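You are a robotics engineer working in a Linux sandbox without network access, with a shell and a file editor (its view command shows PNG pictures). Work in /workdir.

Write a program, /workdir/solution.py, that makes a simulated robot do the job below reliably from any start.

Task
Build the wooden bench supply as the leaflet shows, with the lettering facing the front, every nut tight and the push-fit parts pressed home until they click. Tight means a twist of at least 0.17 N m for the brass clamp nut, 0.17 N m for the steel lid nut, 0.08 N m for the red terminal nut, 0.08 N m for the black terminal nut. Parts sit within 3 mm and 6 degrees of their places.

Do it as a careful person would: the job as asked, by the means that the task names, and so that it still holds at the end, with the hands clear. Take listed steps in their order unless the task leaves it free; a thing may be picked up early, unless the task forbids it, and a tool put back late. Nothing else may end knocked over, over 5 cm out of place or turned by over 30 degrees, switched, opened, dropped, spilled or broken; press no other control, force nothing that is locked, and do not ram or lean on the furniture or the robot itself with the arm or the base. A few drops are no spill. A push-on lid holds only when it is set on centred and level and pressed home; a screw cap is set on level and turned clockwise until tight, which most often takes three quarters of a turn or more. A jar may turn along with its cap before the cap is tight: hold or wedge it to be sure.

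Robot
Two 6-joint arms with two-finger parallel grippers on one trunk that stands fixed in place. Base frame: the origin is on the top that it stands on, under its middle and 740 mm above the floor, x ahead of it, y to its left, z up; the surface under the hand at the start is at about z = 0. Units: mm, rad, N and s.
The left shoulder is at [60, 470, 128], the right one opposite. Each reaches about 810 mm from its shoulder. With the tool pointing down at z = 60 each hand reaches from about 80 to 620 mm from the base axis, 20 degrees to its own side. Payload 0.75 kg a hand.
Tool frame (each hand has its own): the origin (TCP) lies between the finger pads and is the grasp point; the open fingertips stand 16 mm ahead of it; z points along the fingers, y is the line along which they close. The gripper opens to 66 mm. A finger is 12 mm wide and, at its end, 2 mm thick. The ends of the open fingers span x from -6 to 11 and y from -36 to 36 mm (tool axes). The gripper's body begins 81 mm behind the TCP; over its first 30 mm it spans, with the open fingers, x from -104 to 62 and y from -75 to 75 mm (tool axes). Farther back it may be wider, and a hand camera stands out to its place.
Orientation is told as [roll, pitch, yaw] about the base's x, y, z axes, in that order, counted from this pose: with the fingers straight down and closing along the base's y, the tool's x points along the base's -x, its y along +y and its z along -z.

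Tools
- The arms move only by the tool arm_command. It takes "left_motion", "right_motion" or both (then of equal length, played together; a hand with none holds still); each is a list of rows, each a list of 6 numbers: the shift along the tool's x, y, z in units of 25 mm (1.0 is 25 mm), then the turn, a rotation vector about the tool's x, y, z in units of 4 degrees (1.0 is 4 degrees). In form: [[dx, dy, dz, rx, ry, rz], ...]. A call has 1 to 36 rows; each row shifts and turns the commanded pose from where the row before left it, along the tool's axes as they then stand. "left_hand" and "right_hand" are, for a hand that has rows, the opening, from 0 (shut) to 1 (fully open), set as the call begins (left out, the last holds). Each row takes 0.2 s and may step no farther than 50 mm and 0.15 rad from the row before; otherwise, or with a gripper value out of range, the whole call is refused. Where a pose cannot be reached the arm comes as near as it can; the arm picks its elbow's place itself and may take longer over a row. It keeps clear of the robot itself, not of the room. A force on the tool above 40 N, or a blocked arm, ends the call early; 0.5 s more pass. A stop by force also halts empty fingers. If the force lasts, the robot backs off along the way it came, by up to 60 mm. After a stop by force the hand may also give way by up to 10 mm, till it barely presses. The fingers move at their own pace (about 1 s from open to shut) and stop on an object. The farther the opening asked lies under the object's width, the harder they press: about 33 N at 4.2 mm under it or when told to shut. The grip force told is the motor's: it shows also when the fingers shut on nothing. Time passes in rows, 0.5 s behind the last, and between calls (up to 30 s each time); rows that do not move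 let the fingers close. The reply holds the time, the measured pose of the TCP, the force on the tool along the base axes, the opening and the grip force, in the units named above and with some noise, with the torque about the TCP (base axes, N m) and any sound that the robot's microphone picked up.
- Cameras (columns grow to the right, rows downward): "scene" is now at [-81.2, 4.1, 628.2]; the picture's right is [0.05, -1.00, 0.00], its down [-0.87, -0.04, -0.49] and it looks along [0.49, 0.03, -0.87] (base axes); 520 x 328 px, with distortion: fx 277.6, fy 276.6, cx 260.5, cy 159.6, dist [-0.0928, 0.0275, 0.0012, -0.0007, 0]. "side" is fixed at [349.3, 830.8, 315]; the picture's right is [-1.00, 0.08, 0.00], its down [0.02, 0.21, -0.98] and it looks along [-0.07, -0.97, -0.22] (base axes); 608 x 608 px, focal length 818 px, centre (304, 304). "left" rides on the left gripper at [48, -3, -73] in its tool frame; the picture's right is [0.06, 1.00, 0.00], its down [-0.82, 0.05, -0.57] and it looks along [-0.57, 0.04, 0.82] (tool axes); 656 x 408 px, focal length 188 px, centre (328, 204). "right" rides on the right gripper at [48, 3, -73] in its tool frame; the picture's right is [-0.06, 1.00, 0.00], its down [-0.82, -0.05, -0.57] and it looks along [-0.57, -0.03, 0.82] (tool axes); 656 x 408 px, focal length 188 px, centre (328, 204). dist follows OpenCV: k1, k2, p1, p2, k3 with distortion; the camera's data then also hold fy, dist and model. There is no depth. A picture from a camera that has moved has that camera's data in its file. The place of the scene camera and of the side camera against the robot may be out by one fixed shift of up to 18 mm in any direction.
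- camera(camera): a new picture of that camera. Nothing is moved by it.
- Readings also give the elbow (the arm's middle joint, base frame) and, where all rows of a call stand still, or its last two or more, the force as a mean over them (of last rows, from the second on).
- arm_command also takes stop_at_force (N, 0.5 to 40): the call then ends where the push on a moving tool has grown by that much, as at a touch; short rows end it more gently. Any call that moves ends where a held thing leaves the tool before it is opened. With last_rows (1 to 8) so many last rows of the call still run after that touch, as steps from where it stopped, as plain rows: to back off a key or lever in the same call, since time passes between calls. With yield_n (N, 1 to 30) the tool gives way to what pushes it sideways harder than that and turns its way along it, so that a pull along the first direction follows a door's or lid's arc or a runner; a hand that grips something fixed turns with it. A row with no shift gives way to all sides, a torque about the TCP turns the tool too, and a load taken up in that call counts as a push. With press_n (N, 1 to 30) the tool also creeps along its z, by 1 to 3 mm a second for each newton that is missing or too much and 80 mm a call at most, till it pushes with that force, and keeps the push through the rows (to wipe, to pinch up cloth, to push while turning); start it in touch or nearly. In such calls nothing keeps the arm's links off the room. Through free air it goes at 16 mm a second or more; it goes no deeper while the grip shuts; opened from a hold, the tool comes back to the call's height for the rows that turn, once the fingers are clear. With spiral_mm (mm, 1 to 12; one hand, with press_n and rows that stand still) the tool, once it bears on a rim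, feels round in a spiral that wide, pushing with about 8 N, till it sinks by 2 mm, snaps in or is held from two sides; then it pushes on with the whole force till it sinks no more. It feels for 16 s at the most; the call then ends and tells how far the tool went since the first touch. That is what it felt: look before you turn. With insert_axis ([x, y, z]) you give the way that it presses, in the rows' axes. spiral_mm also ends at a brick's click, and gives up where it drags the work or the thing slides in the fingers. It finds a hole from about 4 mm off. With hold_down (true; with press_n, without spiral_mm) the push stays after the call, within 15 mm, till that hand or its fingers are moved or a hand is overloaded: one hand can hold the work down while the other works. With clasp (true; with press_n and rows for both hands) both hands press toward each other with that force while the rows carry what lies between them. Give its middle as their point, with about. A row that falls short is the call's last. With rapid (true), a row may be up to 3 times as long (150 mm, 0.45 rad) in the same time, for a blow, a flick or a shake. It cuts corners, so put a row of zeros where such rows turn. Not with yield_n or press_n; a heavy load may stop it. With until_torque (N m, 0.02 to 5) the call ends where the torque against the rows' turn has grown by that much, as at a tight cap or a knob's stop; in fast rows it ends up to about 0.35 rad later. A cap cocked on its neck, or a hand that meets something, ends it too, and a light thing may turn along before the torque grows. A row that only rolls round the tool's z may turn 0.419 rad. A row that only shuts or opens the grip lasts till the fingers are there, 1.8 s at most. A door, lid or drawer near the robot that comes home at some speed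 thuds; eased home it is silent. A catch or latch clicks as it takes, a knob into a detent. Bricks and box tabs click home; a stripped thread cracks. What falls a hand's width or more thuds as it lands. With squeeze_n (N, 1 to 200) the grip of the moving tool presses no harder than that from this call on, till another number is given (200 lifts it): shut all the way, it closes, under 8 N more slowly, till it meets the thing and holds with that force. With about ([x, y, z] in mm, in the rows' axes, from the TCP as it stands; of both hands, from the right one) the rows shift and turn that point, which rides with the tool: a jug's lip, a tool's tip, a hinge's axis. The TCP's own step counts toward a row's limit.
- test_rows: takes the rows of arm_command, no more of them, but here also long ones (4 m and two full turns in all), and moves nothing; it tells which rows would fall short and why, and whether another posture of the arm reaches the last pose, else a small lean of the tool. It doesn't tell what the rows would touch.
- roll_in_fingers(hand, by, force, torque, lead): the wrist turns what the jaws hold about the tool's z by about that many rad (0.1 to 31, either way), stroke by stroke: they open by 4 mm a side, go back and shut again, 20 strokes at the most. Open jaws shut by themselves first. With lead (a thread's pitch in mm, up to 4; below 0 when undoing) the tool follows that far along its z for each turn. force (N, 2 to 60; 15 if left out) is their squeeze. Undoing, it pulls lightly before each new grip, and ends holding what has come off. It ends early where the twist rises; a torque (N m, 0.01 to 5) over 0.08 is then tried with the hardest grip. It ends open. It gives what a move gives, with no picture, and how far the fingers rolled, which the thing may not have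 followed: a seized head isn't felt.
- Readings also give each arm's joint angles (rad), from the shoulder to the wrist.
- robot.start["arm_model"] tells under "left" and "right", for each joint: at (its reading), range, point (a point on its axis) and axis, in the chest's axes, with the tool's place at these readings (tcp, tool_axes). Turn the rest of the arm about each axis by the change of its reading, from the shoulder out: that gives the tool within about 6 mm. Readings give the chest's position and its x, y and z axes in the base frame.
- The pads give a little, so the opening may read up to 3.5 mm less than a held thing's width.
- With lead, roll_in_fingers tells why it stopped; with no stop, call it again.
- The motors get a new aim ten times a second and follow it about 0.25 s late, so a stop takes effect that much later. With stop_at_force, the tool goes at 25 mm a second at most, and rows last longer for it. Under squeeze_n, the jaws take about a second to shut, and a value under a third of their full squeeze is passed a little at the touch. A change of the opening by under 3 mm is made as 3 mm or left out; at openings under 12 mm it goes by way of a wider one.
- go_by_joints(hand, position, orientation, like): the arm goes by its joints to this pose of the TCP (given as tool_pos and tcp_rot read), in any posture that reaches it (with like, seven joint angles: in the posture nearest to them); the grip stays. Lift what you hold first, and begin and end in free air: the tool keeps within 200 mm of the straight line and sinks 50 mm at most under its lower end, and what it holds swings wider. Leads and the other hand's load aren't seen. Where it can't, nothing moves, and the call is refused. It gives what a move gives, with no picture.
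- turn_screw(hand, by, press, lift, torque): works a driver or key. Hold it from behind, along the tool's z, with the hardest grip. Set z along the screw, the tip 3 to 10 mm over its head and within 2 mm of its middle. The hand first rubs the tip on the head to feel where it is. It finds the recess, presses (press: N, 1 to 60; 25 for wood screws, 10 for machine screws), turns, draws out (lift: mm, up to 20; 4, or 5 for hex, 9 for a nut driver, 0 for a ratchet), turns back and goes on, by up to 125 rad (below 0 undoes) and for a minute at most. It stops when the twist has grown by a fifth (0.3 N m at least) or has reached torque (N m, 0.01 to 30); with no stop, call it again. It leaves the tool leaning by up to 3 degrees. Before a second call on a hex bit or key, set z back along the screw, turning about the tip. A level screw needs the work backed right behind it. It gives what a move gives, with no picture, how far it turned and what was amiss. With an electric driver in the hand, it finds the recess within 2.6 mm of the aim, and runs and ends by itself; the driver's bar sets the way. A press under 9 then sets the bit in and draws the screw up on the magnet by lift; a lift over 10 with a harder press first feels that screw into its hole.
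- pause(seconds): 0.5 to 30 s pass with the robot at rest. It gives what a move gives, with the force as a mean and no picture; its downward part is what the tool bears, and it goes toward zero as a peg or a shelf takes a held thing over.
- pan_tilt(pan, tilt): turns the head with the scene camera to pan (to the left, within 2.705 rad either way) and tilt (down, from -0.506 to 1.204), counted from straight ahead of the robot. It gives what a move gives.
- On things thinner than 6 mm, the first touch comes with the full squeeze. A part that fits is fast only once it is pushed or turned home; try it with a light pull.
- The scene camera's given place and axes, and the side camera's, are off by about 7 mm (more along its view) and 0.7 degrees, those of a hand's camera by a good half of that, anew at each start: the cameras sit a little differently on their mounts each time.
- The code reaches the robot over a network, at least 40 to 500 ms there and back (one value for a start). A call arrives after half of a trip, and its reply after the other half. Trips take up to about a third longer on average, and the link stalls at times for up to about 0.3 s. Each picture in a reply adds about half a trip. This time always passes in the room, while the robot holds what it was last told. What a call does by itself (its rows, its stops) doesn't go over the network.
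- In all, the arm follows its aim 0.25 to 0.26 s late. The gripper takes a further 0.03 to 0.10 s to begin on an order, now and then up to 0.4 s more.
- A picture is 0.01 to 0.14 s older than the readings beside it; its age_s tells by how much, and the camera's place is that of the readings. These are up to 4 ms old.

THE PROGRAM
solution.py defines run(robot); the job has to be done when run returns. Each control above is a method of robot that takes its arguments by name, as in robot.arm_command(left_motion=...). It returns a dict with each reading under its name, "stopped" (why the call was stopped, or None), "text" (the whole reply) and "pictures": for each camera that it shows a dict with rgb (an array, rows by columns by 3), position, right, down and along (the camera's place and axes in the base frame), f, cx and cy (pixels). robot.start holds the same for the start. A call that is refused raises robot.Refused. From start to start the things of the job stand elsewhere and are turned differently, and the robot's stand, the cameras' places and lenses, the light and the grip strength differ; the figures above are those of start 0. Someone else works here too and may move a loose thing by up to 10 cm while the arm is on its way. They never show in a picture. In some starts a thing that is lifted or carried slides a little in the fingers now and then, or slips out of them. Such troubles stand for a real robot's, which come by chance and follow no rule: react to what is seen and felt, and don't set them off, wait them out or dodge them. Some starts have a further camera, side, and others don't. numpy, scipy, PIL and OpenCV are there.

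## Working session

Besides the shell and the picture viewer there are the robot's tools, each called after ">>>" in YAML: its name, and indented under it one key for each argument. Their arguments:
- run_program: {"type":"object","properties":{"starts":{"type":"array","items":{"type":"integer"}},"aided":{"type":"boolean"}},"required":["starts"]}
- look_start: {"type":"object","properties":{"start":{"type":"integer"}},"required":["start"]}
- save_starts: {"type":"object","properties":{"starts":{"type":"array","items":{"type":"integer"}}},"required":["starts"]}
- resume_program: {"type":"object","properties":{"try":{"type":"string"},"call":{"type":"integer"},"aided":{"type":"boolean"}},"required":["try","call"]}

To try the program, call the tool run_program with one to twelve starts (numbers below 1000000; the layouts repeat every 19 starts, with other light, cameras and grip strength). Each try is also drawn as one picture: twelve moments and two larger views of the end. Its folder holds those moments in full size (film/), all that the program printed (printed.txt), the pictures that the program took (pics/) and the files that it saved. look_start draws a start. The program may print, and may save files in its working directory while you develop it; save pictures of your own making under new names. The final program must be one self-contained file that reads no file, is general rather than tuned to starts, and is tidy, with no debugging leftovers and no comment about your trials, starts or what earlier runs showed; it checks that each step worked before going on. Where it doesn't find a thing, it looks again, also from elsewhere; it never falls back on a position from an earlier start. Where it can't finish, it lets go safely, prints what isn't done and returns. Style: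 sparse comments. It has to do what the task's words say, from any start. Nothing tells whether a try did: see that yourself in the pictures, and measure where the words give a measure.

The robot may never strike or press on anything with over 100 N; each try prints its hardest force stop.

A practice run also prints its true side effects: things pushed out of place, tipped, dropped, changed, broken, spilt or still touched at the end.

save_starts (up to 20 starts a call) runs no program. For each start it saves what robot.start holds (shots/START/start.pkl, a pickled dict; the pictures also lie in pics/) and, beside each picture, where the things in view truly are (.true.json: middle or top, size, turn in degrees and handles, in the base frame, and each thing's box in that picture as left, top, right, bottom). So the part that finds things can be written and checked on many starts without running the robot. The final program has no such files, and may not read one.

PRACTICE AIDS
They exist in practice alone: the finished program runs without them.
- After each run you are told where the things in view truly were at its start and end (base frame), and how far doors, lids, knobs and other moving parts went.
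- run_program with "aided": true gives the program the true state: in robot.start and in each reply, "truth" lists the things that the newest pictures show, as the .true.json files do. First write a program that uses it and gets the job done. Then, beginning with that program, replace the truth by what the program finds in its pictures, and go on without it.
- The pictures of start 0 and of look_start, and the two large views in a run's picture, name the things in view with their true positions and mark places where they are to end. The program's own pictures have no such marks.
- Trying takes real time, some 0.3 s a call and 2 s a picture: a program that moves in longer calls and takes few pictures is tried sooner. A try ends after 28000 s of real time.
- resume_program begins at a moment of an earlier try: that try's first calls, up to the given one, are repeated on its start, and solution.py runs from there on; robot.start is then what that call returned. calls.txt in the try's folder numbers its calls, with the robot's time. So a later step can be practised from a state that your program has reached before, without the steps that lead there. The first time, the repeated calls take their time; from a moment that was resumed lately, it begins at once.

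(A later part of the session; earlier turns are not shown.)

```bash
cd /workdir && cat src/g_arm.py src/h_calib.py src/j_world.py
```

```text
# ---------------------------------------------------------------- driving an arm

STIFFNESS = 200000.0


class Trouble(Exception):
    """A step did not work out."""


class Link:
    """The robot and its newest readings."""

    def __init__(self, robot):
        self.robot, self.reply, self.awaited = robot, robot.start, None

    def ask(self, control, **arguments):
        """Calls a control, and marks the awaited part as fast if it is heard to click."""
        try:
            reply = getattr(self.robot, control)(**arguments)
        except self.robot.Refused as error:
            raise Trouble(f'{control} was refused: {error}')
        if self.awaited and any(sound in reply['text'] for sound in ('click', 'snap')):
            self.awaited.fast = True
        return reply

    def call(self, control, **arguments):
        self.reply = self.ask(control, **arguments)
        return self.reply

    def picture(self, camera):
        return self.ask('camera', camera=camera)['pictures'][camera]


class Arm:
    """One arm. Its poses are true ones: the readings plus the calibrated joint offsets."""

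    def __init__(self, link, hand):
        self.link, self.hand = link, hand
        self.offsets, self.mount, self.gains = np.zeros(6), np.eye(4), np.ones(3)
        self.camera = inv(self.read_pose()) @ View(link.reply['pictures'][hand]).pose
        self.aim, self.held, self.hold, self.width = self.reading(), None, None, 0.0
        self.drags = []

    def get(self, name):
        return np.array(self.link.reply[f'{self.hand}_{name}'])

    def read_pose(self):
        return frame(self.get('tool_pos'), Rotation.from_euler('xyz', self.get('tcp_rot')).as_matrix() @ DOWN)

    def reading(self):
        q = joints(self.hand, self.read_pose())
        return np.delete(self.get('joint angles'), 2) if q is None else q

    @property
    def q(self):
        return self.reading() + self.offsets

    @property
    def pose(self):
        return forward(self.hand, self.q)

    @property
    def gap(self):
        return self.width if self.held else float(self.get('finger_gap'))

    @property
    def parked(self):
        return norm(gap6(self.pose, home(self.hand))[:3]) < 30

    @property
    def bulk(self):
        return [(fingers(round(self.gap)), self.pose), (gripper_body(), self.pose)]

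    def friction(self, q):
        """How far each motor's aim must lead before the joint follows; at the shoulder it grows with the load."""
        reach = UPPER * np.sin(q[1] + CRANK) + FORE / 2 * np.sin(q[1] + q[2])
        return np.array([4.0, 2.8 + 0.024 * abs(reach), 4.0, 2.0, 1.5, 4.0]) / 1000

    def solve(self, T):
        if slack(self.hand, T) < -0.2:
            raise Trouble(f'the {self.hand} arm cannot reach {T[:3, 3].round()}')
        return joints(self.hand, T)

    def send(self, rows, aim, **options):
        """One call of the arm; tells whether nothing stopped it, and raises Trouble if the held part is gone."""
        reply = self.link.call('arm_command', **{f'{self.hand}_motion': np.array(rows).tolist()}, **options)
        stopped = reply['stopped'] or 'out of reach' in reply['text']
        self.aim = self.reading() if stopped else aim
        if self.held and self.get('finger_gap') < max(0.8 * self.width - 3, 0.5):
            part, self.held = self.held, None
            part.lose()
            raise Trouble(f'the {part.name} slipped out of the fingers')
        return not stopped

    def play(self, aims, **options):
        """Sends the motors through some joint aims, one row each; tells whether nothing stopped them."""
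        aims = np.clip(aims, JOINT_LOW + 0.01, JOINT_HIGH - 0.01)
        aims = [q for a, b in zip([self.aim, *aims], aims) for q in self.leg(a, b, 48.0, 0.145)]
        for k in range(0, len(aims), 36):
            chain = [self.aim, *aims[k:k + 36]]
            poses = [forward(self.hand, q) for q in chain]
            steps = [inv(A) @ B for A, B in zip(poses, poses[1:])]
            if not self.send([[*(D[:3, 3] / 25), *(rotvec(D) / (4 * DEG))] for D in steps], chain[-1], **options):
                return False
        return True

    def follow(self, path, free=True, **options):
        """Takes the joints along a path, with each aim ahead by the joint's friction."""
        last, lead, aims = self.q, self.aim - self.reading(), []
        way, friction = np.zeros(6), self.friction(path[-1])
        for q in path:
            moves = np.abs(q - last) > 0.0005 + 0.1 * friction
            way, last = np.where(moves, np.sign(q - last), way), np.where(moves, q, last)
            aims.append(last - self.offsets + np.where(way == 0, lead, way * friction))
        done = self.play(aims + aims[-1:], **options)
        if done and free:
            lead = self.aim - self.reading()
            self.aim -= np.where(way == 0, lead - np.clip(lead, -friction, friction), 0.8 * (lead - way * friction))
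        return done

    def leg(self, start, goal, mm, rad):
        """Joint angles from start to goal, in steps that shift and turn the tool by no more than this."""
        count, excess = 1, 1.0
        while excess >= 1:
            count = int(np.ceil(count * excess))
            path = np.linspace(start, goal, count + 1)
            frames = [forward(self.hand, q) for q in path]
            steps = np.array([gap6(A, B) for A, B in zip(frames, frames[1:])])
            excess = max(norm(steps[:, :3], axis=1).max() / mm, norm(steps[:, 3:], axis=1).max() / rad,
                         np.abs(path[1] - path[0]).max() / (1.2 * rad)) + 1e-6
        return list(path[1:])

    def joint_path(self, poses, pace):
        goals = [self.solve(T) for T in poses]
        return [q for a, b in zip([self.q, *goals], goals) for q in self.leg(a, b, pace, 0.12)]

    def move(self, *poses, pace=36.0, **options):
        """Goes through some poses, resting at each so that no corner is cut."""
        goals, path = [self.solve(T) for T in poses], []
        for a, b in zip([self.q, *goals], goals):
            path += [a, a][:len(path)] + self.leg(a, b, pace, 0.12)
        return self.follow(path, **options)

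    def line(self, T, pace=8.0, **options):
        start = self.pose
        way = gap6(start, T)
        count = int(max(norm(way[:3]) / pace, norm(way[3:]) / 0.1)) + 1
        return self.follow([self.solve(nudge(start, way * (k + 1) / count)) for k in range(count)], **options)

    def lift(self, mm, pace=6.0):
        self.line(within_reach(self.hand, raised(self.pose, mm), OVERSTRETCHED), pace)

    def settle(self, T, within=0.9):
        for _ in range(4):
            if norm(gap6(self.pose @ shift(z=12), T @ shift(z=12))[:3]) > within:
                self.follow([self.solve(T)])

    def fine_step(self, T, point):
        """The step of the shoulder and the wrist that brings a point of the tool and its heading to pose T."""
        spot, q, which = shift(*point), self.q, [1, 3, 4, 5]
        for _ in range(2):
            here, J = forward(self.hand, q), jacobian(self.hand, q)[:, which]
            J = np.r_[J[:3] + np.cross(J[3:].T, here[:3, :3] @ point).T, J[5:]]
            q[which] += np.linalg.solve(J, gap6(here @ spot, T @ spot)[[0, 1, 2, 5]])
        return q - self.q, -1 / J[2, 0]

    def close_in(self, T, point=(0, 0, 12), above=0.0, within=0.4, tries=6):
        """Comes down to some height over a pose, on the arc along which the shoulder alone reaches it."""
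        q = self.solve(T)
        per_mm = self.fine_step(T, point)[1] * np.eye(6)[1]
        for _ in range(3):
            self.follow(self.leg(self.q, q - per_mm * (above + 5), 4.0, 0.1))
            if np.abs(self.fine_step(T, point)[0][3:5]).max() < 0.015:
                break
        for k in range(tries):
            step = self.fine_step(T, point)[0] - per_mm * above
            aside, high = 215 * norm(step[3:5]), step[1] / per_mm[1]
            if aside < within * (1 + 0.1 * k) and -1.2 < high < 0.8:
                break
            step[1] *= not -1.2 < high < 0.8
            self.follow([self.q + step])
        return 215 * norm(self.fine_step(T, point)[0][3:5])

    def dip(self, mm, newtons=0.0, wiggle=0.0, gap=None):
        """Lowers the tool by the shoulder alone, and on by what makes it push, while the wrist circles and twists by some mm."""
        J = jacobian(self.hand, self.q)
        lever = -J[2, 1]
        step = np.eye(6)[1] * (mm / lever + newtons * lever / STIFFNESS)
        path = [self.q + step * k for k in np.linspace(0, 1, min(int(abs(step[1] * lever) / 2), 6) + 2)[1:]]
        for k in range(1, 22 * (wiggle > 0)):
            size = wiggle * min(k / 11, 1, (21 - k) / 3)
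            aside = np.linalg.solve(J[:2, 3:5], size * np.array([np.cos(k * 0.9), np.sin(k * 0.9)]))
            path.append(self.q + step + np.r_[0, 0, 0, aside, 0.02 * size * np.sin(k * 1.3)])
        if gap is None:
            return self.follow(path, free=False)
        return self.follow([self.q] + path, free=False, **{f'{self.hand}_hand': gap / 66})

    def relax(self):
        """Takes back whatever the motors push with."""
        rest = 0.3 * self.friction(self.q)
        self.play([self.reading() + np.clip(self.aim - self.reading(), -rest, rest)] * 2)

    def roll(self, to, pace=0.4, gap=None, still=0, **options):
        """Sets the grip, then turns the last joint alone to a clockwise angle; tells whether nothing stopped it."""
        way = to - SIDE[self.hand] * self.aim[5]
        count = min(int(abs(way) / pace) + 1, 32)
        rows = [[0, 0, 0, 0, 0, way / count / (4 * DEG)]] * count
        rows += [[0] * 6] * still
        if gap is not None:
            rows, options[f'{self.hand}_hand'] = [[0] * 6] * 2 + rows, gap / 66
        return self.send(rows, np.r_[self.aim[:5], SIDE[self.hand] * to], **options)

    @property
    def rolled(self):
        return SIDE[self.hand] * self.reading()[5]

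    @property
    def twist(self):
        """The clockwise torque that the last joint gives."""
        return -self.get('wrist_torque') @ self.read_pose()[:3, 2]

    def grip(self, gap, **options):
        self.play([self.aim], **{f'{self.hand}_hand': float(np.clip(gap / 66, 0, 1))}, **options)
        return float(self.get('finger_gap'))

    def look(self):
        view = View(self.link.picture(self.hand), self.gains)
        view.arm, view.gap = self, round(self.gap * 2) / 2
        view.reading = joints(self.hand, view.pose @ inv(self.camera))
        return self.locate(view)

    def locate(self, view):
        """Places a view by the present calibration and marks the fingers in it."""
        view.tool = forward(self.hand, view.reading + self.offsets)
        view.pose = view.tool @ self.mount @ self.camera
        view.hide([(fingers(view.gap), view.tool)])
        return view
# ---------------------------------------------------------------- calibration

CASE_VIEWS = [(280, 25, 0, 0), (230, 15, 0, -70), (275, 35, 20, -110), (260, 40, -20, -40), (215, 10, 0, 20),
              (260, 45, 15, 50), (240, 15, -20, 100), (250, 25, 20, 130), (230, 30, -15, 0)]


def eye_pose(hand, target, distance, outward, sideways, turn):
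    """A tool pose whose camera sees a point just beyond the fingertips."""
    sight = unit([-0.35, 0, 0.94])
    R = rot(Z * heading(target - shoulder(hand)) * DEG) @ rot(-Y * outward * DEG) @ rot(X * SIDE[hand] * sideways * DEG)
    R = R @ rot(Z * SIDE[hand] * turn * DEG) @ DOWN @ lean(sight, Z)
    return within_reach(hand, frame(target - R @ (sight * distance + (48, 0, -73)), R))


def whiten(precision, mm, degrees):
    """Weights for a fitted pose's error, allowing for what the fit does not model."""
    return np.linalg.cholesky(np.linalg.inv(4 * np.linalg.inv(precision) + np.linalg.inv(belief(mm, degrees)))).T


class Calibration:
    """Finds an arm's joint offsets and its camera's mount from views of its fingers and of the case."""

    SPREAD = np.array([0.025, 0.01, 0.01, 0.05, 0.035, 0.06, 4, 4, 4, 0.006, 0.006, 0.006])

    def __init__(self, arms, shape, pose):
        self.arms, self.shape = arms, shape
        self.x = np.r_[np.zeros(12 * len(arms)), pose[:2, 3], heading(pose[:3, 0])]
        self.first = self.x.copy()
        self.fingers, self.sightings = [], []

    @property
    def case(self):
        return shift(*self.x[-3:-1]) @ spin(Z, self.x[-1])

    def errors(self, x):
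        case, each = shift(*x[-3:-1]) @ spin(Z, x[-1]), x[:-3].reshape(-1, 12)
        mounts = [nudge(np.eye(4), v[6:]) for v in each]
        out = [(x - self.first) / np.r_[np.tile(self.SPREAD, len(each)), 30, 30, 3]]
        out += [W @ gap6(np.eye(4), mounts[k] @ T) for k, T, W in self.fingers]
        out += [W @ gap6(case, forward(self.arms[k].hand, q + each[k, :6]) @ mounts[k] @ T) for k, q, T, W in self.sightings]
        return np.concatenate(out)

    def solve(self):
        scale = np.r_[np.tile(self.SPREAD, len(self.arms)), 5, 5, 1]
        self.x = least_squares(self.errors, self.x, loss='soft_l1', x_scale=scale, ftol=1e-4).x
        for arm, v in zip(self.arms, self.x[:-3].reshape(-1, 12)):
            arm.offsets, arm.mount = v[:6], nudge(np.eye(4), v[6:])

    def see_fingers(self, arm):
        fits = []
        for gap in (12, 38, 66):
            arm.grip(gap)
            view = arm.look()
            view.pose, view.blind = arm.camera, 0 * view.blind
            tries = [Fit(fingers(view.gap), [view], shift(*d), belief(4, 0.5), spans=(12, 6, 3, 2), anchor=np.eye(4))
                     for d in (0 * Z, 5 * X, -5 * X, 5 * Y, -5 * Y)]
            fits += [f for f in [max(tries, key=lambda f: f.score)] if f.score > 0.6]
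        if fits:
            precision = sum(f.precision for f in fits)
            mean = np.linalg.solve(precision, sum(f.precision @ gap6(np.eye(4), f.pose) for f in fits))
            self.fingers.append((self.arms.index(arm), nudge(np.eye(4), mean), whiten(precision, 0.5, 0.2)))
            self.solve()

    def see_case(self, view):
        fit = Fit(self.shape, [view], self.case, belief(15, 5), spans=(8, 4, 2))
        if fit.score < 0.45:
            mosaic = Mosaic([view], 20, square(self.x[-3:], 190), 3.0)
            guess = mosaic.search(self.shape, np.eye(4), self.x[-1] + np.arange(-16, 17, 4), 1)[0][1]
            tries = [Fit(self.shape, [view], guess @ shift(z=dz), belief(15, 5), spans=(12, 8, 4, 2)) for dz in (0, -12, 12)]
            fit = max(fit, *tries, key=lambda f: f.score)
        if fit.score > 0.38:
            seen = view.arm.camera @ inv(view.pose) @ fit.pose
            self.sightings.append((self.arms.index(view.arm), view.reading, seen, whiten(fit.precision, 0.5, 0.15)))
            self.solve()

    def sound(self):
        """Whether enough views of each arm agree."""
        misfit = np.abs(self.errors(self.x)[len(self.x) + 6 * len(self.fingers):]).reshape(-1, 6).max(1, initial=0)
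        good = [s[0] for s, e in zip(self.sightings, misfit) if e < 4]
        return all(good.count(k) >= 6 for k in range(len(self.arms)))


def home(hand):
    return tool((325, -SIDE[hand] * 420, 205), SIDE[hand] * 20)


def calibrate(link, arms, shape):
    """Calibrates both arms; returns the case's pose and the views that were taken."""
    for arm in arms:
        arm.move(home(arm.hand))
        arm.gains = arm.gains * white_balance([arm.look()])
    for tilt in (1.0, 0.85, 1.15):
        link.call('pan_tilt', pan=0.0, tilt=tilt)
        scene = View(link.picture('scene'))
        scene.balance(white_balance([scene]))
        guesses = Mosaic([scene], 20, step=4.0).search(shape, np.eye(4), range(0, 360, 8), 4)
        fit = max((Fit(shape, [scene], T, belief(10, (1, 1, 5)), spans=(5, 3, 2), spacing=1.5) for _, T in guesses),
                  key=lambda f: f.score)
        if fit.score < 0.25:
            continue
        calibration, views = Calibration(arms, shape, fit.pose), []
        for arm in arms:
            calibration.see_fingers(arm)
            for place in CASE_VIEWS:
                T = eye_pose(arm.hand, apply(calibration.case, (0, 0, 30)), *place)
                if slack(arm.hand, T) > 0:
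                    arm.move(T)
                    views.append(arm.look())
                    calibration.see_case(views[-1])
            arm.move(home(arm.hand))
        if calibration.sound():
            return calibration.case, [view.arm.locate(view) for view in views]
    raise Trouble('the case was not found')
# ---------------------------------------------------------------- clearance and paths

MARGIN = 14.0


@functools.lru_cache(None)
def hand_points(gap):
    """Points on the gripper, and the berth that each one needs."""
    points = np.r_[fingers(gap).skin(3.0), gripper_body().skin(9.0)]
    return points, 0.4 + 0.04 * (16.5 - points[:, 2])


class World:
    """What is known of the things on the table."""

    def __init__(self):
        self.case, self.parts = kit()
        self.rack, self.stand = Thing('rack', rack_solids()), Thing('stand', stand_solids())
        self.stand.pose = np.eye(4)
        self.things = [self.case, *self.parts, self.rack, self.stand]
        self.members = (), self.case.shape

    def part(self, name):
        return next(part for part in self.parts if part.name == name)

    def work(self):
        """The case with all that is fixed to it, as one shape."""
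        members = tuple(p for p in self.parts if p.done)
        if members != self.members[0]:
            solids = [s.moved(inv(self.case.pose) @ t.pose) for t in (self.case, *members) for s in t.shape.solids]
            self.members = members, Shape(solids)
        return self.members[1]

    def add_fixture(self, name, solids):
        self.things.append(Thing(name, solids))
        self.things[-1].pose = np.eye(4)

    def placed(self, *without):
        """(shape, pose) of every thing whose place is known and that no hand holds."""
        return [(t.shape, t.pose) for t in self.things
                if t.local is not None and t not in without and not isinstance(t.parent, Arm)]

    def near(self, point, reach, *without):
        return [(s, T) for s, T in self.placed(*without) if norm(apply(T, s.middle) - point) < s.radius + reach]

    def loose(self, near, reach):
        """The other parts that lie about within reach of a thing, the nearest first."""
        gaps = [(p.shape.distance(apply(inv(p.pose) @ near.pose, near.shape.skin(5.0)), reach).min(), p)
                for p in self.parts if p is not near and p.local is not None and p.parent is None]
        return [p for gap, p in sorted(gaps, key=lambda g: g[0]) if gap < reach]

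    @staticmethod
    def rise(thing, T, shape, P):
        """How far a thing must rise from pose T to lie on top of a shape at pose P."""
        points = apply(T, thing.shape.skin(5.0))
        sky = points.mean(0) + 3000 * Z
        depth = shape.cast(apply(inv(P), sky), (points - sky) @ P[:3, :3])[0]
        return 3000 * (1 - np.percentile(np.minimum(depth, 1), 4))

    def support(self, thing, T):
        others = self.near(apply(T, thing.shape.middle), thing.shape.radius, thing)
        return max((self.rise(thing, T, shape, P) for shape, P in others), default=0.0)

    def covers(self, part):
        """The loose parts that lie on a part."""
        return [p for p in self.loose(part, 8.0)
                if p.middle[2] > part.middle[2] + 2 and self.rise(part, part.pose, p.shape, p.pose) > 0]

    @staticmethod
    def rooms(points, berth, obstacles):
        """The spare room between some points and the table and each obstacle."""
        middle = (points.min(0) + points.max(0)) / 2
        reach = norm(points - middle, axis=1).max() + 28
        return np.array([(points[:, 2] - berth).min()] + [
            (shape.distance(apply(inv(T), points), 28.0) - berth).min()
            for shape, T in obstacles if norm(apply(T, shape.middle) - middle) < reach + shape.radius])

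    def hand_rooms(self, T, gap, obstacles, held=None):
        points, berth = hand_points(round(gap))
        if held:
            skin = apply(held.local, held.shape.skin(5.0))
            points, berth = np.r_[points, skin], np.r_[berth, np.full(len(skin), 2.0)]
        return self.rooms(apply(T, points), berth, obstacles)

    def room(self, arm, T, obstacles):
        return self.hand_rooms(T, arm.gap, obstacles, arm.held).min()

    def route(self, arm, goal, more=()):
        """Poses that lead an arm to the goal clear of everything; near the ends it may be as close as they are."""
        obstacles, start = [*self.placed(), *more], arm.pose
        ends = [(T[:3, 3], self.room(arm, T, obstacles)) for T in (start, goal)]
        best, most = [], -np.inf
        for rise in (None, 0, 35, 70, 110, 160):
            level = max(start[2, 3], goal[2, 3]) + (rise or 0)
            via = [] if rise is None else [within_reach(arm.hand, raised(T, level - T[2, 3]))
                                           for T in (start, goal) if level > T[2, 3] + 1]
            if all(slack(arm.hand, T) > -0.1 for T in via):
                spare = np.inf
                for T in (forward(arm.hand, q) for q in arm.joint_path(via + [goal], 14.0)):
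                    needed = min(MARGIN, *(r - 1.5 + 0.5 * norm(T[:2, 3] - p[:2]) for p, r in ends))
                    spare = min(spare, self.room(arm, T, obstacles) - needed)
                    if spare < min(most, 0):
                        break
                if spare > most:
                    best, most = via, spare
                if spare >= 0:
                    break
        return best + [goal]
```

```bash
cd /workdir && cat src/j_zfind.py src/k_plan.py
```

```text
# ---------------------------------------------------------------- finding things

FOUND = 0.3


def best(options):
    return max(options, key=lambda option: option[0])


def prefer(likely, other, share):
    """The likelier of two (score, pose), unless it scores less than a share of the other."""
    return likely if likely[0] > share * other[0] else other


class Finder:
    """Finds things in calibrated views, given what the world already knows."""

    def __init__(self, world, views, area=AREA):
        self.world, self.views, self.area = world, views, area
        self.mosaics, self.masked = {}, views

    def mask(self, *without):
        """Leaves the known things out of the search, but for those on which others may lie."""
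        self.mosaics, self.masked = {}, [copy.copy(view) for view in self.views]
        for view in self.masked:
            view.hide([(fingers(view.gap), view.tool), *self.world.placed(*without)])

    def mosaic(self, level):
        if level not in self.mosaics:
            self.mosaics[level] = Mosaic(self.masked, level, self.area)
        return self.mosaics[level]

    def judge(self, thing, guess, mm=6.0, tilt=3.0, high=2.0):
        """Fits a thing near a guessed pose; returns a score and the pose."""
        middle = apply(guess, thing.shape.middle)
        views = nearest_views(self.views, middle, 0.7 * thing.shape.radius, 4)
        if not views:
            return 0.0, guess
        others = self.world.near(middle, thing.shape.radius + 60, thing)
        prior = belief((mm, mm, high), (tilt, tilt, 0.1 if thing.looks_round(guess) else 10))
        span = int(np.clip(1.1 * mm * views[0].f / norm(views[0].pose[:3, 3] - middle), 6, 10))
        fit = Fit(thing.shape, views, guess, prior, others, (span, span // 2, 2), spacing=max(1.5, thing.shape.radius / 30))
        inside, around = colour_match(views, thing.shape, fit.pose, others)
        return (fit.score + inside) / 2 * around, fit.pose

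    def settle(self, thing, T, turns=(0,), steps=(0 * Z,)):
        """The best fit among poses like T that are turned and shifted, lying on the table or on what is there."""
        middle = apply(T, thing.shape.middle)
        guesses = [shift(*middle + step) @ spin(Z, turn) @ shift(*-middle) @ T for turn in turns for step in steps]
        return best(self.judge(thing, raised(guess, z)) for guess in guesses for z in {0.0, self.world.support(thing, guess)})

    def polish(self, thing, score, T):
        """Looks for a better fit close to a rough one."""
        rack = self.world.rack
        if thing.thin and rack.local is not None and norm(gap6(rack.pose @ thing.racked, T)[:3]) < 25:
            slots = [shift(*S[:2, 3], thing.racked[2, 3]) @ spin(Z, heading(S[:3, 0])) for S in (rack.pose @ thing.racked, T)]
            return best(self.judge(thing, S @ shift(x), 4.0, 1.0, 0.3) for S in slots for x in (0, 5, -5))
        if not thing.rests or tilt_of(thing.nearest_rest(T)[2, :3], T[2, :3]) > 40:
            return best([(score, T), *(self.judge(thing, shift(*d) @ T) for d in 3 * np.array([X, -X, Y, -Y]))])
        if not thing.looks_round(T):
            turns = (12, -12, 90, -90) if thing.shape.radius < 35 else (4, -4)
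            score, T = best([(score, T), self.settle(thing, thing.nearest_rest(T), turns)])
            score, T = prefer((score, T), self.settle(thing, thing.nearest_rest(T), (180,)), 0.95)
        score, T = best([(score, T), self.settle(thing, thing.nearest_rest(T), (0,), 3 * np.array([X, -X, Y, -Y]))])
        return prefer(self.judge(thing, thing.nearest_rest(T), 3.0, 0.2), (score, T), 0.9)

    def candidates(self, thing, rests, floor=0):
        """Some (score, pose) at which a thing may lie."""
        found = []
        if thing.racked is not None and self.world.rack.local is not None:
            score, T = self.judge(thing, self.world.rack.pose @ thing.racked)
            found.append((1.3 * score, T))
        for rest in rests:
            yaws = (0,) if thing.looks_round(rest) else range(0, 360, 6 if thing.shape.radius > 45 else 15)
            level = floor + min(round(apply(rest, thing.shape.middle)[2] / 6) * 6, 12)
            spots = self.mosaic(level).search(thing.shape, rest, yaws, 9 if len(yaws) == 1 else 4)
            fits = [self.settle(thing, T, (0, 180)[:len(yaws)]) for score, T in spots if score > 0.3 * spots[0][0]]
            found += [(score * (1 if rest is rests[0] else 0.85), T) for score, T in fits]
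        return found

    def assign(self, options):
        """Gives each thing the best of its (score, thing, pose) that no likelier one claims."""
        taken = []
        for score, thing, T in sorted(options, key=lambda o: -o[0]):
            middle = apply(T, thing.shape.middle)
            if score > 0.6 * FOUND and thing not in taken and all(norm((middle - t.middle)[:2]) > 16 for t in taken):
                score, T = self.polish(thing, score, T)
                if score > FOUND:
                    thing.attach(None, T)
                    taken.append(thing)

    def find_all(self):
        """Finds whatever is still missing in the way it usually lies, the large things first."""
        world = self.world
        for things in ([world.rack], *([p for p in world.parts if p.shape.radius > r] for r in (100, 50, 28, 0))):
            things = [t for t in things if t.local is None]
            if things:
                self.mask(world.rack)
                self.assign([(score, t, T) for t in things for score, T in self.candidates(t, t.rests[:1])])

    def find(self, part):
        """Finds a part that may lie in any way, on the table or on the work."""
        self.mask(self.world.rack)
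        found = self.candidates(part, part.rests)
        if part.last_seen is not None:
            found += [self.judge(part, part.last_seen)]
            found += [self.judge(part, raised(part.seated, z)) for z in np.arange(0, part.entry + 1, 4)]
        if max((score for score, _ in found), default=0) < 1.5 * FOUND:
            self.mosaics, self.masked = {}, self.views
            found += self.candidates(part, part.rests, 76 if self.world.part('lid').done else 18)
        self.assign([(score, part, T) for score, T in found])
# ---------------------------------------------------------------- choosing grips

LEANS = (0, 7, -7, 14, -14, 21, -21, 28, -28, 35, -35, 42, -42)
SPARE, ROLL = 13, 2.8


class Grip:
    """A way to hold a part: the tool's pose in the part's frame, the width held, and a cost."""

    def __init__(self, point, axis, approach, width, cost, pad):
        R = np.c_[np.cross(axis, approach), axis, approach]
        self.point, self.width, self.cost = point, width, cost
        self.pose = frame(point - R @ (pad, 0, 12), R)
        self.opening = min(width + SPARE, 66)


def grips(part, pinches, down=-Z, leans=LEANS, pad=2.0):
    """Grips that come from the direction down, in the part's frame, leaning about their closing axis."""
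    found = []
    for rank, (point, axes, width) in enumerate(pinches):
        for axis in (sign * a for a in axes for sign in SIDES if abs(a @ down) < 0.35):
            straight = unit(down - (down @ axis) * axis)
            found += [Grip(np.array(point, float), axis, rot(axis * a * DEG) @ straight, width,
                           0.7 * rank + 0.1 * abs(a) + 3 * abs(axis @ down), pad) for a in leans]
    return found


def turning_grips(part, P, Q):
    """Grips that can lift a part from pose P and lay it down in pose Q."""
    far = tilt_of(P[2, :3], Q[2, :3]) > 45
    found = grips(part, [*part.pinches, *part.low, *part.spare], -unit(P[2, :3] + Q[2, :3]), LEANS[:5] if far else LEANS)
    return [g for g in found if max(abs(T[2, :3] @ g.pose[:3, 1]) for T in (P, Q)) < 0.3]


@functools.lru_cache(None)
def seat_grips(part):
    return grips(part, part.pinches, leans=(0,), pad=0.0) if part.way == 'screw' else grips(part, part.pinches, leans=LEANS[:-2])


def press_grips(part):
    """Poses of the nearly shut fingertips just over the top of a part, toward its higher end unless it is a push fit."""
    (_, y, _), axes, width = part.pinches[0]
    y *= part.name == 'lid'
    end, slope = 0.6 * part.shape.corners[:, 0].max(), (inv(part.seated) @ part.pose)[2, 0] / DEG
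    places = [0] if part.way == 'push' else [end * np.clip(slope, -1, 1), np.copysign(end, slope)]
    tops = [100 - part.shape.cast(np.array([x + 1e-3, y + 1e-3, 100.0]), -Z[None])[0][0] for x in places]
    axes = axes if part.way == 'push' else [X, Y][:1 + (width > 6)]
    return grips(part, [((x, y, top + 8), axes, 5) for x, top in zip(places, tops)], leans=LEANS[:7], pad=3.8)


def reach_cost(hand, T, rise=25, roll=0.0, stretched=STRETCHED):
    """What it costs an arm to work at a pose and above it; infinite out of reach."""
    least = min(slack(hand, T, stretched), slack(hand, raised(T, rise), stretched))
    return np.inf if least < 0 else 10 * max(0.15 - least, 0) + 0.2 * abs(joints(hand, T)[5] - roll)


def stretch(nut, seat):
    """How far the nearer arm has to stretch from shoulder to wrist to hold a nut over its seat."""
    return min(norm(seat[:3, 3] + Z * (HAND + nut.entry + 35) - shoulder(hand)) for hand in SIDE)


def cheapest(options, more):
    """The option of least cost among (cost, ...), where more(option) adds a slow part to the cost."""
    best, least = None, np.inf
    for option in sorted(options, key=lambda o: o[0]):
        if option[0] >= least:
            break
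        cost = option[0] + more(*option[1:])
        if cost < least:
            best, least = option[1:], cost
    return least, best


def few(options, more, count):
    """For each arm, the first few of some (cost, arm, ...) whose slow cost is finite, with that cost added."""
    found = []
    for option in sorted(options, key=lambda o: o[0]):
        if option[0] < np.inf and sum(f[1] is option[1] for f in found) < count:
            found += [(option[0] + cost, *option[1:]) for cost in [more(*option[1:])] if cost < np.inf]
    return found


def backed(T, mm):
    return T @ shift(z=-mm)


class Planner:
    def __init__(self, world, arms):
        self.world, self.arms = world, arms

    def crowding(self, part, P, grip, opening):
        """The cost of coming down on a part at pose P with a grip; infinite if the hand would hit something."""
        obstacles, cost = self.world.placed(part), 0.0
        for rise in (0, 12, 30, 60):
            T = raised(P @ grip.pose, rise)
            rooms = self.world.hand_rooms(T, opening, obstacles)
            if min(rooms.min(), self.world.hand_rooms(T, opening, [(part.shape, P)]).min()) < 0:
                return np.inf
            cost = max(cost, 0.06 * (np.maximum(6 - rooms, 0) ** 2).sum())
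        return cost

    def pick_cost(self, part, grip, P=None):
        return self.crowding(part, part.pose if P is None else P, grip, grip.opening)

    def seating(self, arm, part, grip):
        """The cost of seating a part held with a grip, and the best turn."""
        roll = -ROLL * SIDE[arm.hand] * (part.way == 'screw')
        seats = {turn: raised(part.host.pose @ part.seat @ spin(Z, turn), part.drop) for turn in part.turns}
        far = part.way == 'screw' and stretch(part, seats[0]) > 590
        rise, limit = (part.entry + 9 - part.drop, OVERSTRETCHED) if far else (part.entry + 12, STRETCHED)
        options = [(reach_cost(arm.hand, S @ grip.pose, rise, roll, limit), turn) for turn, S in seats.items()]
        return cheapest(options, lambda turn: self.crowding(part, seats[turn], grip, grip.width + 9))

    def direct(self, part):
        """The best (arm, grip) that takes a part from where it stands straight to its seat."""
        if tilt_of(part.pose[:3, 2]) > 30:
            return np.inf, None
        options = [(grip.cost + reach_cost(arm.hand, part.pose @ grip.pose), arm, grip) for arm in self.arms for grip in seat_grips(part)]

        def more(arm, grip):
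            cost = self.seating(arm, part, grip)[0]
            return cost + self.pick_cost(part, grip) if cost < np.inf else cost
        return cheapest(options, more)

    def finals(self, part, count=4):
        """Some good (cost, arm, grip) for seating a part."""
        options = [(g.cost, arm, g) for arm in self.arms for g in seat_grips(part)]
        if part.turns is ANY_TURN:
            options = [o for o in options if abs(o[2].pose[1, 1]) > 0.999]
        return few(options, lambda arm, grip: self.seating(arm, part, grip)[0], count)

    def picks(self, part, P, among, count=4):
        """Some good (cost, arm, grip) for lifting a part from pose P."""
        options = [(g.cost + reach_cost(arm.hand, P @ g.pose), arm, g) for arm in self.arms for g in among]
        return few(options, lambda arm, grip: self.pick_cost(part, grip, P), count)

    def meeting(self, part, giver, given, taken):
        """The cost of passing a part from one grip to another, and the part's pose for it."""
        least = np.inf
        for (a, gap_a), (b, gap_b) in itertools.permutations(((given, given.opening), (taken, taken.opening))):
            body = [(s, a.pose) for s in (fingers(round(a.width)), gripper_body())]
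            for back, gap in ((0, b.width), (0, gap_b), (12, gap_b), (35, gap_b)):
                points, berth = hand_points(round(gap))
                points = apply(backed(b.pose, back), points)
                least = min(least, *((s.distance(apply(inv(T), points)) - 2 * berth + 0.8).min() for s, T in body))
        if least < 0.5:
            return np.inf, None
        taker, = [arm for arm in self.arms if arm is not giver]
        across, down = unit(given.pose[:3, 2] - taken.pose[:3, 2]), unit(given.pose[:3, 2] + taken.pose[:3, 2])
        level = np.c_[Y * SIDE[giver.hand], -Z, -X * SIDE[giver.hand]] @ np.c_[across, down, np.cross(across, down)].T
        poses = [shift(x, 0, 215) @ spin(Z, a) @ spin(Y, b) @ frame(R=level) for x in (170, 240) for a in (0, -25, 25) for b in (0, -25, 25)]
        costs = [reach_cost(giver.hand, H @ given.pose) + reach_cost(taker.hand, H @ taken.pose) for H in poses]
        return min(costs) + 0.3 * max(5 - least, 0) ** 2, poses[np.argmin(costs)]

    def handover(self, part):
        """The best (giver, its grip, the taker's grip, meeting pose)."""
        finals = self.finals(part, 8)
        picks = self.picks(part, part.pose, grips(part, part.low, -part.pose[2, :3]), 14)
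        options = [(a + b, giver, given, taken) for a, giver, given in picks for b, taker, taken in finals if taker is not giver]
        cost, best = cheapest(options, lambda *option: self.meeting(part, *option)[0])
        return cost, best and (*best, self.meeting(part, *best)[1])

    def spots(self, part):
        """Places on the table with room around a part."""
        grid = np.mgrid[90:430:20, -420:421:20, 10:11].reshape(3, -1).T.astype(float)
        room = np.min([shape.distance(apply(inv(T), grid), 150.0) for shape, T in self.world.placed(part)], 0) - part.shape.radius
        room = np.minimum(room, 45) - 0.2 * np.maximum(norm(grid[:, None] - [shoulder(h) for h in SIDE], axis=2).min(1) - 480, 0)
        found = []
        for k in np.argsort(-room + 0.03 * np.abs(grid[:, 1])):
            if room[k] > 14 and len(found) < 24 and all(norm(grid[k] - p) > 45 for _, p in found):
                found.append((0.08 * (45 - room[k]), grid[k]))
        return [(cost, shift(*p[:2])) for cost, p in found]

    def staging(self, part, rest, then=None):
        """The best (arm, grip, pose) for laying a part down in a rest, where one of some (cost, arm, grip) can take it next."""
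        picks, options = self.picks(part, part.pose, turning_grips(part, part.pose, rest)), []
        for (cost, spot), yaw in itertools.product(self.spots(part) if picks else (), range(0, 360, 30)):
            Q = spot @ spin(Z, yaw) @ rest
            steps = [min(((c + reach_cost(arm.hand, Q @ g.pose), arm, g) for c, arm, g in among), key=lambda o: o[0])
                     for among in (picks, then) if among]
            options.append((cost + sum(step[0] for step in steps), *steps[0][1:], Q, steps[-1][2]))
        cost, best = cheapest(options, lambda arm, grip, Q, after: sum(self.pick_cost(part, g, Q) for g in (grip, after)))
        return cost, best and best[:3]

    def aside(self, part):
        return self.staging(part, part.grounded(part.nearest_rest(part.pose)))

    def resting(self, arm):
        """The best pose for laying down the part that an arm holds, as it is held."""
        part = arm.held
        rests = [*part.rests, part.grounded(part.pose)]
        places = [(cost + 10 * (rest is rests[-1]), spot @ spin(Z, yaw) @ rest)
                  for cost, spot in self.spots(part) for yaw in range(0, 360, 45) for rest in rests]
        options = [(cost + reach_cost(arm.hand, Q @ inv(part.local)), Q) for cost, Q in [*places, (2, part.last_seen)]]
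        return cheapest(options, lambda Q: self.pick_cost(part, arm.hold, Q))[1]

    def closer(self, part):
        """The best (arm, grip, pose) that leaves a part easier to take for its seat."""
        rests = [part.grounded(part.nearest_rest(part.pose)), *part.rests]
        rests = [R for R in rests if tilt_of(R[2, :3], part.pose[2, :3]) < 105]
        for rest in sorted(rests, key=lambda R: tilt_of(R[:3, 2]) // 60 + tilt_of(R[2, :3], part.pose[2, :3]) / 200):
            if tilt_of(rest[:3, 2]) < 30:
                then = self.finals(part)
            elif part.low:
                takers = {taker for _, taker, _ in self.finals(part, 1)}
                then = [(g.cost, arm, g) for arm in self.arms if takers - {arm} for g in grips(part, part.low, -rest[2, :3], (0, 21, -21))]
            else:
                better = min((R for R in part.rests if tilt_of(R[2, :3], rest[2, :3]) < 105), key=lambda R: tilt_of(R[:3, 2]))
                then = [(g.cost, arm, g) for arm in self.arms for g in turning_grips(part, rest, better)]
            cost, best = self.staging(part, rest, sorted(then, key=lambda o: o[0])[:8])
            if best:
                return cost, best
        return np.inf, None

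    def lookout(self, watcher, arm):
        """A pose from which one hand sees the face of the panel that the other lowers."""
        part = arm.held
        own, options = heading(shoulder(watcher.hand) - part.middle), []
        for turn, far, pitch in itertools.product(range(-75, 76, 15), (170, 200, 240), (-10, -25)):
            out = rot(Z * (own + turn) * DEG) @ X
            T = tool(part.middle + far * out + 30 * Z, own + turn + 180, pitch)
            options.append((reach_cost(watcher.hand, T) + far / 50 + 2 / (0.1 + abs(out @ part.pose[:3, 1])), T))
        obstacles = [*self.world.placed(), *((shape, raised(T, -z)) for shape, T in arm.bulk for z in (0, 35, 70))]
        return cheapest(options, lambda T: 0 if self.world.hand_rooms(T, 66, obstacles).min() > MARGIN else np.inf)[1]

    def strain(self, C):
        """How far the seats still to be reached lie beyond the arms' easy reach, with the case at pose C."""
        seats = [(part, C @ (np.eye(4) if part.host is self.world.case else part.host.seat) @ part.seat)
                 for part in self.world.parts if part.way == 'screw' and not part.done]
        return sum(max(stretch(*seat) - 578, 0) for seat in seats)

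    def case_move(self):
        """(arm, grip, pose) for sliding the case within reach, or None if that gains nothing."""
        case = self.world.case
        if self.strain(case.pose) < 8 or self.world.part('lid').done:
            return None
        loose = [(t.shape, t.pose) for t in self.world.things if t.local is not None and t.parent is None and t is not case]
        rim = case.shape.skin(6.0)
        rim = np.r_[rim, rim[rim[:, 2] < 5] * (1, 1, 0) + Z * 8][(np.abs(np.r_[rim, rim[rim[:, 2] < 5]][:, :2]) > (74, 84)).any(1)]
        steps = [np.array([x, y, 0, 0, 0, a * DEG]) for x in range(-42, 15, 7) for y in range(-42, 43, 7) for a in (0, -8, 8, -16, 16)]
        options = [(self.strain(nudge(case.pose, d)) + 0.05 * norm(d[:3]) + 8 * abs(d[5]), d) for d in steps if norm(d[:3]) < 45]

        def room(T):
            return min(shape.distance(apply(inv(P) @ T, rim)).min() for shape, P in loose)

        needed = min(room(case.pose) - 0.5, 7)
        cost, best = cheapest(options, lambda d: 0 if all(room(nudge(case.pose, d * k)) > needed for k in (1, 0.66, 0.33)) else np.inf)
        if cost > self.strain(case.pose) - 3:
            return None
        goal = nudge(case.pose, best[0])
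        picks = [(c + reach_cost(arm.hand, goal @ g.pose), arm, g) for c, arm, g in self.picks(case, case.pose, grips(case, case.pinches))]
        cost, best = cheapest(picks, lambda arm, grip: self.pick_cost(case, grip, goal))
        return best and (*best, goal)
```

```bash
cd /workdir && cat src/l_hands.py
```

```text
# ---------------------------------------------------------------- handling parts

SURVEY = [(150, 60, 0), (300, 60, 0), (430, 60, 0), (430, 220, 0), (430, 380, 0), (290, 380, 0), (290, 220, 0),
          (150, 220, 0), (200, 330, 90), (160, 160, 150)]
BESIDE = [(-40, 45), (-40, -45), (-55, 0), (-25, 70), (-25, -70), (55, 0)]
WIDE = [(0, 105), (0, -105), (40, 90), (40, -90)]
SLIDES = [(0, 3, 0), (0, 7, 0), (0, -4, 0), (4, 0, 0), (-4, 0, 0), (0, 1, 10), (0, 1, -10), (0, 2, 22), (0, 2, -22)]


class Hands:
    """Looking at parts, taking them and letting them go."""

    def __init__(self, robot):
        self.link, self.world = Link(robot), World()
        self.arms = [Arm(self.link, hand) for hand in SIDE]
        self.planner = Planner(self.world, self.arms)

    def other(self, arm):
        return self.arms[1 - self.arms.index(arm)]

    def go(self, arm, goal):
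        if not arm.move(*self.world.route(arm, goal, self.other(arm).bulk)):
            raise Trouble(f'the {arm.hand} arm was stopped on its way')

    def park(self, arm):
        if not arm.parked:
            self.go(arm, home(arm.hand))

    def views_from(self, arm, places):
        """Views from high over some (x, y, yaw)."""
        views = []
        self.park(self.other(arm))
        arm.grip(66)
        for x, y, yaw in places:
            T = within_reach(arm.hand, tool((x, y, 165), yaw, -10))
            if slack(arm.hand, T) > 0 and self.world.room(arm, T, self.world.placed()) > MARGIN:
                self.go(arm, T)
                views.append(arm.look())
        return views

    def survey(self):
        return [view for arm in self.arms for s in [SIDE[arm.hand]]
                for view in self.views_from(arm, [(x, -s * y, s * yaw) for x, y, yaw in SURVEY])]

    def views_around(self, point):
        """Views by the nearer free hand of the surroundings of a point."""
        arm = min((arm for arm in self.arms if not arm.held), key=lambda arm: norm(point - shoulder(arm.hand)))
        places = np.array([(-60, 70), (-60, -70), (50, -70), (50, 70), (0, 0)]) + point[:2]
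        return self.views_from(arm, [(x, y, 0) for x, y in np.clip(places, (130, -400), (440, 400))])

    def find(self, part):
        """Looks for a part near where it was last, then all over the table."""
        if part.last_seen is not None:
            point = apply(part.last_seen, part.shape.middle)
            Finder(self.world, self.views_around(point), square(point, 190)).find(part)
        if part.local is None:
            Finder(self.world, self.survey()).find(part)
        if part.local is None:
            raise Trouble(f'the {part.name} was not found')

    def find_case(self):
        case, work = self.world.case, self.world.work()
        views = self.views_around(case.middle)
        yaws = heading(case.pose[:3, 0]) + np.arange(-48, 49, 6)
        guesses = [T for _, T in Mosaic(views, 40, square(case.middle, 240), 3.0).search(work, np.eye(4), yaws, 4)]
        prior = belief((20, 20, 1.5), (0.5, 0.5, 15))
        fit = max((Fit(work, views, T, prior, (), (16, 10, 6, 3, 2), spacing=4) for T in [case.pose, *guesses]), key=lambda f: f.score)
        if fit.score > 0.22:
            case.pose = fit.pose

    def look_beside(self, arm, T, rise):
        """Views from beside a working pose; from farther out if the hand holds something large."""
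        views, obstacles = [], self.world.placed()
        places, count = (WIDE, 2) if arm.held and arm.held.shape.radius > 100 else (BESIDE, 1)
        flat = lean(T[:3, 2], -Z) @ T[:3, :3]
        for more, aside in itertools.product((15, 45, 80), places):
            eye = frame(T[:3, 3] + flat[:, :2] @ aside + Z * (rise + more), T)
            if len(views) < count and slack(arm.hand, eye) > 0 and self.world.room(arm, eye, obstacles) > MARGIN:
                self.go(arm, eye)
                views.append(arm.look())
        return views

    def look_down(self, arm, T, rise):
        self.go(arm, within_reach(arm.hand, raised(T, rise)))
        return arm.look()

    def fit(self, thing, views, prior, anchor, guess=None, spans=(8, 4, 2)):
        others = self.world.near(apply(anchor, thing.shape.middle), thing.shape.radius + 80, thing)
        return Fit(thing.shape, views, anchor if guess is None else guess, prior, others, spans, anchor)

    def measure(self, part, views):
        """Refines the poses of a loose part and its neighbours; tells whether it is still there."""
        finder = Finder(self.world, views)
        for neighbour in self.world.loose(part, 35.0):
            score, T = finder.judge(neighbour, neighbour.pose)
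            if score > FOUND:
                neighbour.pose = T
        score, T = finder.polish(part, *finder.judge(part, part.pose))
        if score > 0.8 * FOUND:
            part.pose = T
        return score > 0.8 * FOUND

    def track(self, host, views, mm=3.0, search=True):
        """Moves the case, with all that is on it, to where the views show it, and above all one of its members."""
        case, work = self.world.case, self.world.work()
        others = self.world.near(case.middle, 200, case, *self.world.members[0])
        level = shift(*case.pose[:2, 3]) @ spin(Z, heading(case.pose[:3, 0]))
        fit = Fit(work, views, case.pose, belief((mm, mm, 1.5), (0.5, 0.5, mm / 1.5)), others, (6, 3, 2), level, 3.5)
        pivot = shift(*views[-1].tool[:3, 3])
        for reach, turn in ((7, 7), (16, 14), (28, 22)):
            if fit.score > 0.3 or not search:
                break
            guesses = [shift(*rot(Z * k * np.pi / 3) @ X * reach) @ level for k in range(6)]
            guesses += [pivot @ spin(Z, turn * k) @ inv(pivot) @ level for k in SIDES]
            prior = belief((20, 20, 1.5), (0.5, 0.5, 15))
            fit = max(fit, *(Fit(work, views, g, prior, others, (16, 10, 6, 3, 2), spacing=4) for g in guesses), key=lambda f: f.score)
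        if fit.score > 0.2 and fit.count > 60:
            case.pose = fit.pose
        elif search:
            self.find_case()
            raise Trouble('the case was not seen where it had been')
        if host is not case:
            case.pose = self.fit(host, views, belief(0.8, 0.4), host.pose, spans=(3, 2)).pose @ inv(host.local)
        return fit

    def clear_height(self, arm, part, T):
        """How far above a working pose the open hand is clear of everything."""
        top, obstacles = part.top - apply(T, (0, 0, 16.5))[2], self.world.placed()
        return next((h for h in top + np.arange(20, 80, 10) if self.world.room(arm, raised(T, h), obstacles) > 7), top + 80)

    def approach(self, arm, part, grip):
        """Brings the open hand over a grip and returns the views on the way."""
        self.park(self.other(arm))
        arm.grip(66)
        T = part.pose @ grip.pose
        rise = self.clear_height(arm, part, T)
        return self.look_beside(arm, T, rise) + [self.look_down(arm, T, rise)]

    def fetch(self, part, arm, grip, leeway):
        """Lifts a loose part; tells whether it lay as it should for this grip, within some leeway in the grip's cost."""
        cost = self.planner.pick_cost(part, grip)
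        if not self.measure(part, self.approach(arm, part, grip)):
            part.lose()
            return False
        if self.planner.pick_cost(part, grip) > cost + leeway or reach_cost(arm.hand, part.pose @ grip.pose) == np.inf:
            return False
        self.pick(arm, part, grip)
        arm.lift(25 + part.engaged * (part.entry - part.height), 5.0)
        self.check_hold(arm, arm.look())
        return True

    def pick(self, arm, part, grip):
        part.last_seen, T = part.pose, part.pose @ grip.pose
        arm.grip(grip.opening)
        arm.line(raised(T, max(part.top - apply(T, (0, 0, 16.5))[2] + 5, 9)), 6.0)
        arm.line(raised(T, 8), 4.0)
        arm.close_in(T, within=0.6, tries=7)
        self.clasp(arm, part, grip)

    def clasp(self, arm, part, grip):
        """Shuts the fingers, which centre the part between them."""
        gap = arm.grip(0)
        if not max(grip.width - 4.5, 0.5) < gap < grip.width + 2.5:
            arm.grip(grip.opening)
            raise Trouble(f'the {part.name} did not come between the fingers')
        arm.held, arm.width, arm.hold = part, grip.width, grip
        part.attach(arm)
        point = apply(part.local, grip.point)
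        squared = frame(point * (1, 0, 1), lean(part.local[:3, :3] @ grip.pose[:3, 1], Y))
        part.local = squared @ shift(*-point) @ part.local

    def check_hold(self, arm, view, pushed=False):
        """Refines how a part lies in the fingers, where it may have slid; a panel seen edge on does not show that."""
        part, T, edge_on = arm.held, view.tool @ arm.held.local, arm.held.thin and view.arm is arm
        tilt = 1.0 if part.way == 'screw' else 2.5
        spreads = ((0.05, 0.25, 0.05), (0.6, 0.05, 0.6)) if edge_on else ((1.5, 0.25, 1.0 + pushed), (0.6, tilt, 0.6))
        prior = belief(*spreads, view.tool, apply(view.tool, (0, 0, 12)) - T[:3, 3])
        others = self.world.near(T[:3, 3], part.shape.radius + 80)
        fit, still = (Fit(part.shape, [view], T, prior * k, others) for k in (1, 400))
        slides = [view.tool @ shift(x, 0, 12 + z) @ spin(Y, turn) @ shift(z=-12) @ part.local for x, z, turn in SLIDES if not edge_on]
        slid = max([fit, *(Fit(part.shape, [view], guess, prior, others) for guess in slides)], key=lambda f: f.score)
        trust = 1 if fit.score > 1.15 * still.score + 0.04 else min(fit.score / 0.45, 1) ** 2
        if slid.score > 1.15 * max(fit.score, still.score) + 0.04:
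            fit, trust = slid, 1
        part.local = nudge(part.local, trust * gap6(part.local, inv(view.tool) @ fit.pose))
        view.hide([(fingers(view.gap), view.tool), (part.shape, view.tool @ part.local)])
        return fit

    def release(self, arm, parent=None, spare=9):
        part = arm.held
        arm.relax()
        part.attach(parent)
        arm.held = None
        arm.grip(arm.width + spare)

    def put_down(self, arm, Q):
        part = arm.held
        self.check_hold(arm, self.look_down(arm, Q @ inv(part.local), 30))
        T = Q @ inv(part.local)
        arm.line(raised(T, 10), 4.0)
        arm.close_in(T, apply(part.local, part.shape.middle), 2.0, 1.5, 3)
        arm.dip(5, 2)
        if arm.pose[2, 3] > T[2, 3] + 12:
            raise Trouble(f'the {part.name} did not get down to the table')
        self.release(arm)
        part.pose = part.nearest_rest(part.pose) if part.rests else Q
        arm.lift(30)

    def stow(self, arm):
        plan = self.planner.resting(arm)
        if not plan:
            raise Trouble(f'no place was found for the {arm.held.name}')
        self.park(self.other(arm))
        self.put_down(arm, *plan)

    def hand_over(self, giver, given, taken, H):
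        part, taker = giver.held, self.other(giver)
        self.go(giver, H @ inv(part.local))
        self.check_hold(giver, giver.look())
        taker.grip(taken.opening)
        self.go(taker, backed(part.pose @ taken.pose, 50))
        P, hand = part.pose, [(fingers(round(giver.gap)), giver.pose)]
        for back in (20, 0):
            view = taker.look()
            fit = max((Fit(part.shape, [view], shift(*d) @ P, belief(3, 1.5), hand, anchor=P)
                       for d in 4 * np.array([0 * X, X, -X, Y, -Y, Z, -Z])), key=lambda f: f.score)
            P = fit.pose
            taker.line(backed(P @ taken.pose, back), 4.0)
        taker.settle(P @ taken.pose)
        held = part.local
        part.pose = P
        try:
            self.clasp(taker, part, taken)
        except Trouble:
            part.local = held
            taker.line(backed(taker.pose, 50), 6.0)
            raise
        giver.held = None
        giver.relax()
        giver.grip(given.opening)
        giver.line(backed(giver.pose, 50), 6.0)
        self.park(giver)
        self.check_hold(taker, taker.look())

    def take(self, part):
        """Gets a part into a hand with a grip that can seat it, by way of the other hand or the table if need be."""
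        planner = self.planner
        if not planner.finals(part, 1):
            raise Trouble(f'the seat of the {part.name} is out of reach')
        for leeway in range(2, 32, 3):
            for arm in self.arms:
                if arm.held is part and arm.hold in seat_grips(part):
                    return arm
                if arm.held:
                    self.stow(arm)
            if part.local is None:
                self.find(part)
            blockers = self.world.covers(part)
            direct = not blockers and planner.direct(part)[1]
            if direct:
                self.fetch(part, *direct, leeway)
                continue
            passing = not blockers and part.low and planner.handover(part)[1]
            if passing:
                if self.fetch(part, *passing[:2], leeway):
                    self.hand_over(*passing)
                continue
            moved, plan = part, not blockers and part.rests and planner.closer(part)[1]
            for blocker in blockers or self.world.loose(part, 40.0):
                if not plan and blocker.rests:
                    moved, plan = blocker, planner.aside(blocker)[1]
            if not plan:
                part.lose()
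                raise Trouble(f'no grip was found for the {part.name}')
            if self.fetch(moved, *plan[:2], leeway):
                self.put_down(plan[0], plan[2])
        raise Trouble(f'the {part.name} could not be taken')

    def slide_case(self):
        """Draws the case closer if its nuts would be out of easy reach."""
        case, plan = self.world.case, self.planner.case_move()
        if plan:
            arm, grip, goal = plan
            self.track(case, self.approach(arm, case, grip))
            self.pick(arm, case, grip)
            arm.line(goal @ inv(case.local), 3.0, free=False)
            self.release(arm)
            arm.lift(50)
            arm.grip(66)
            self.track(case, [arm.look()], 5.0)
```

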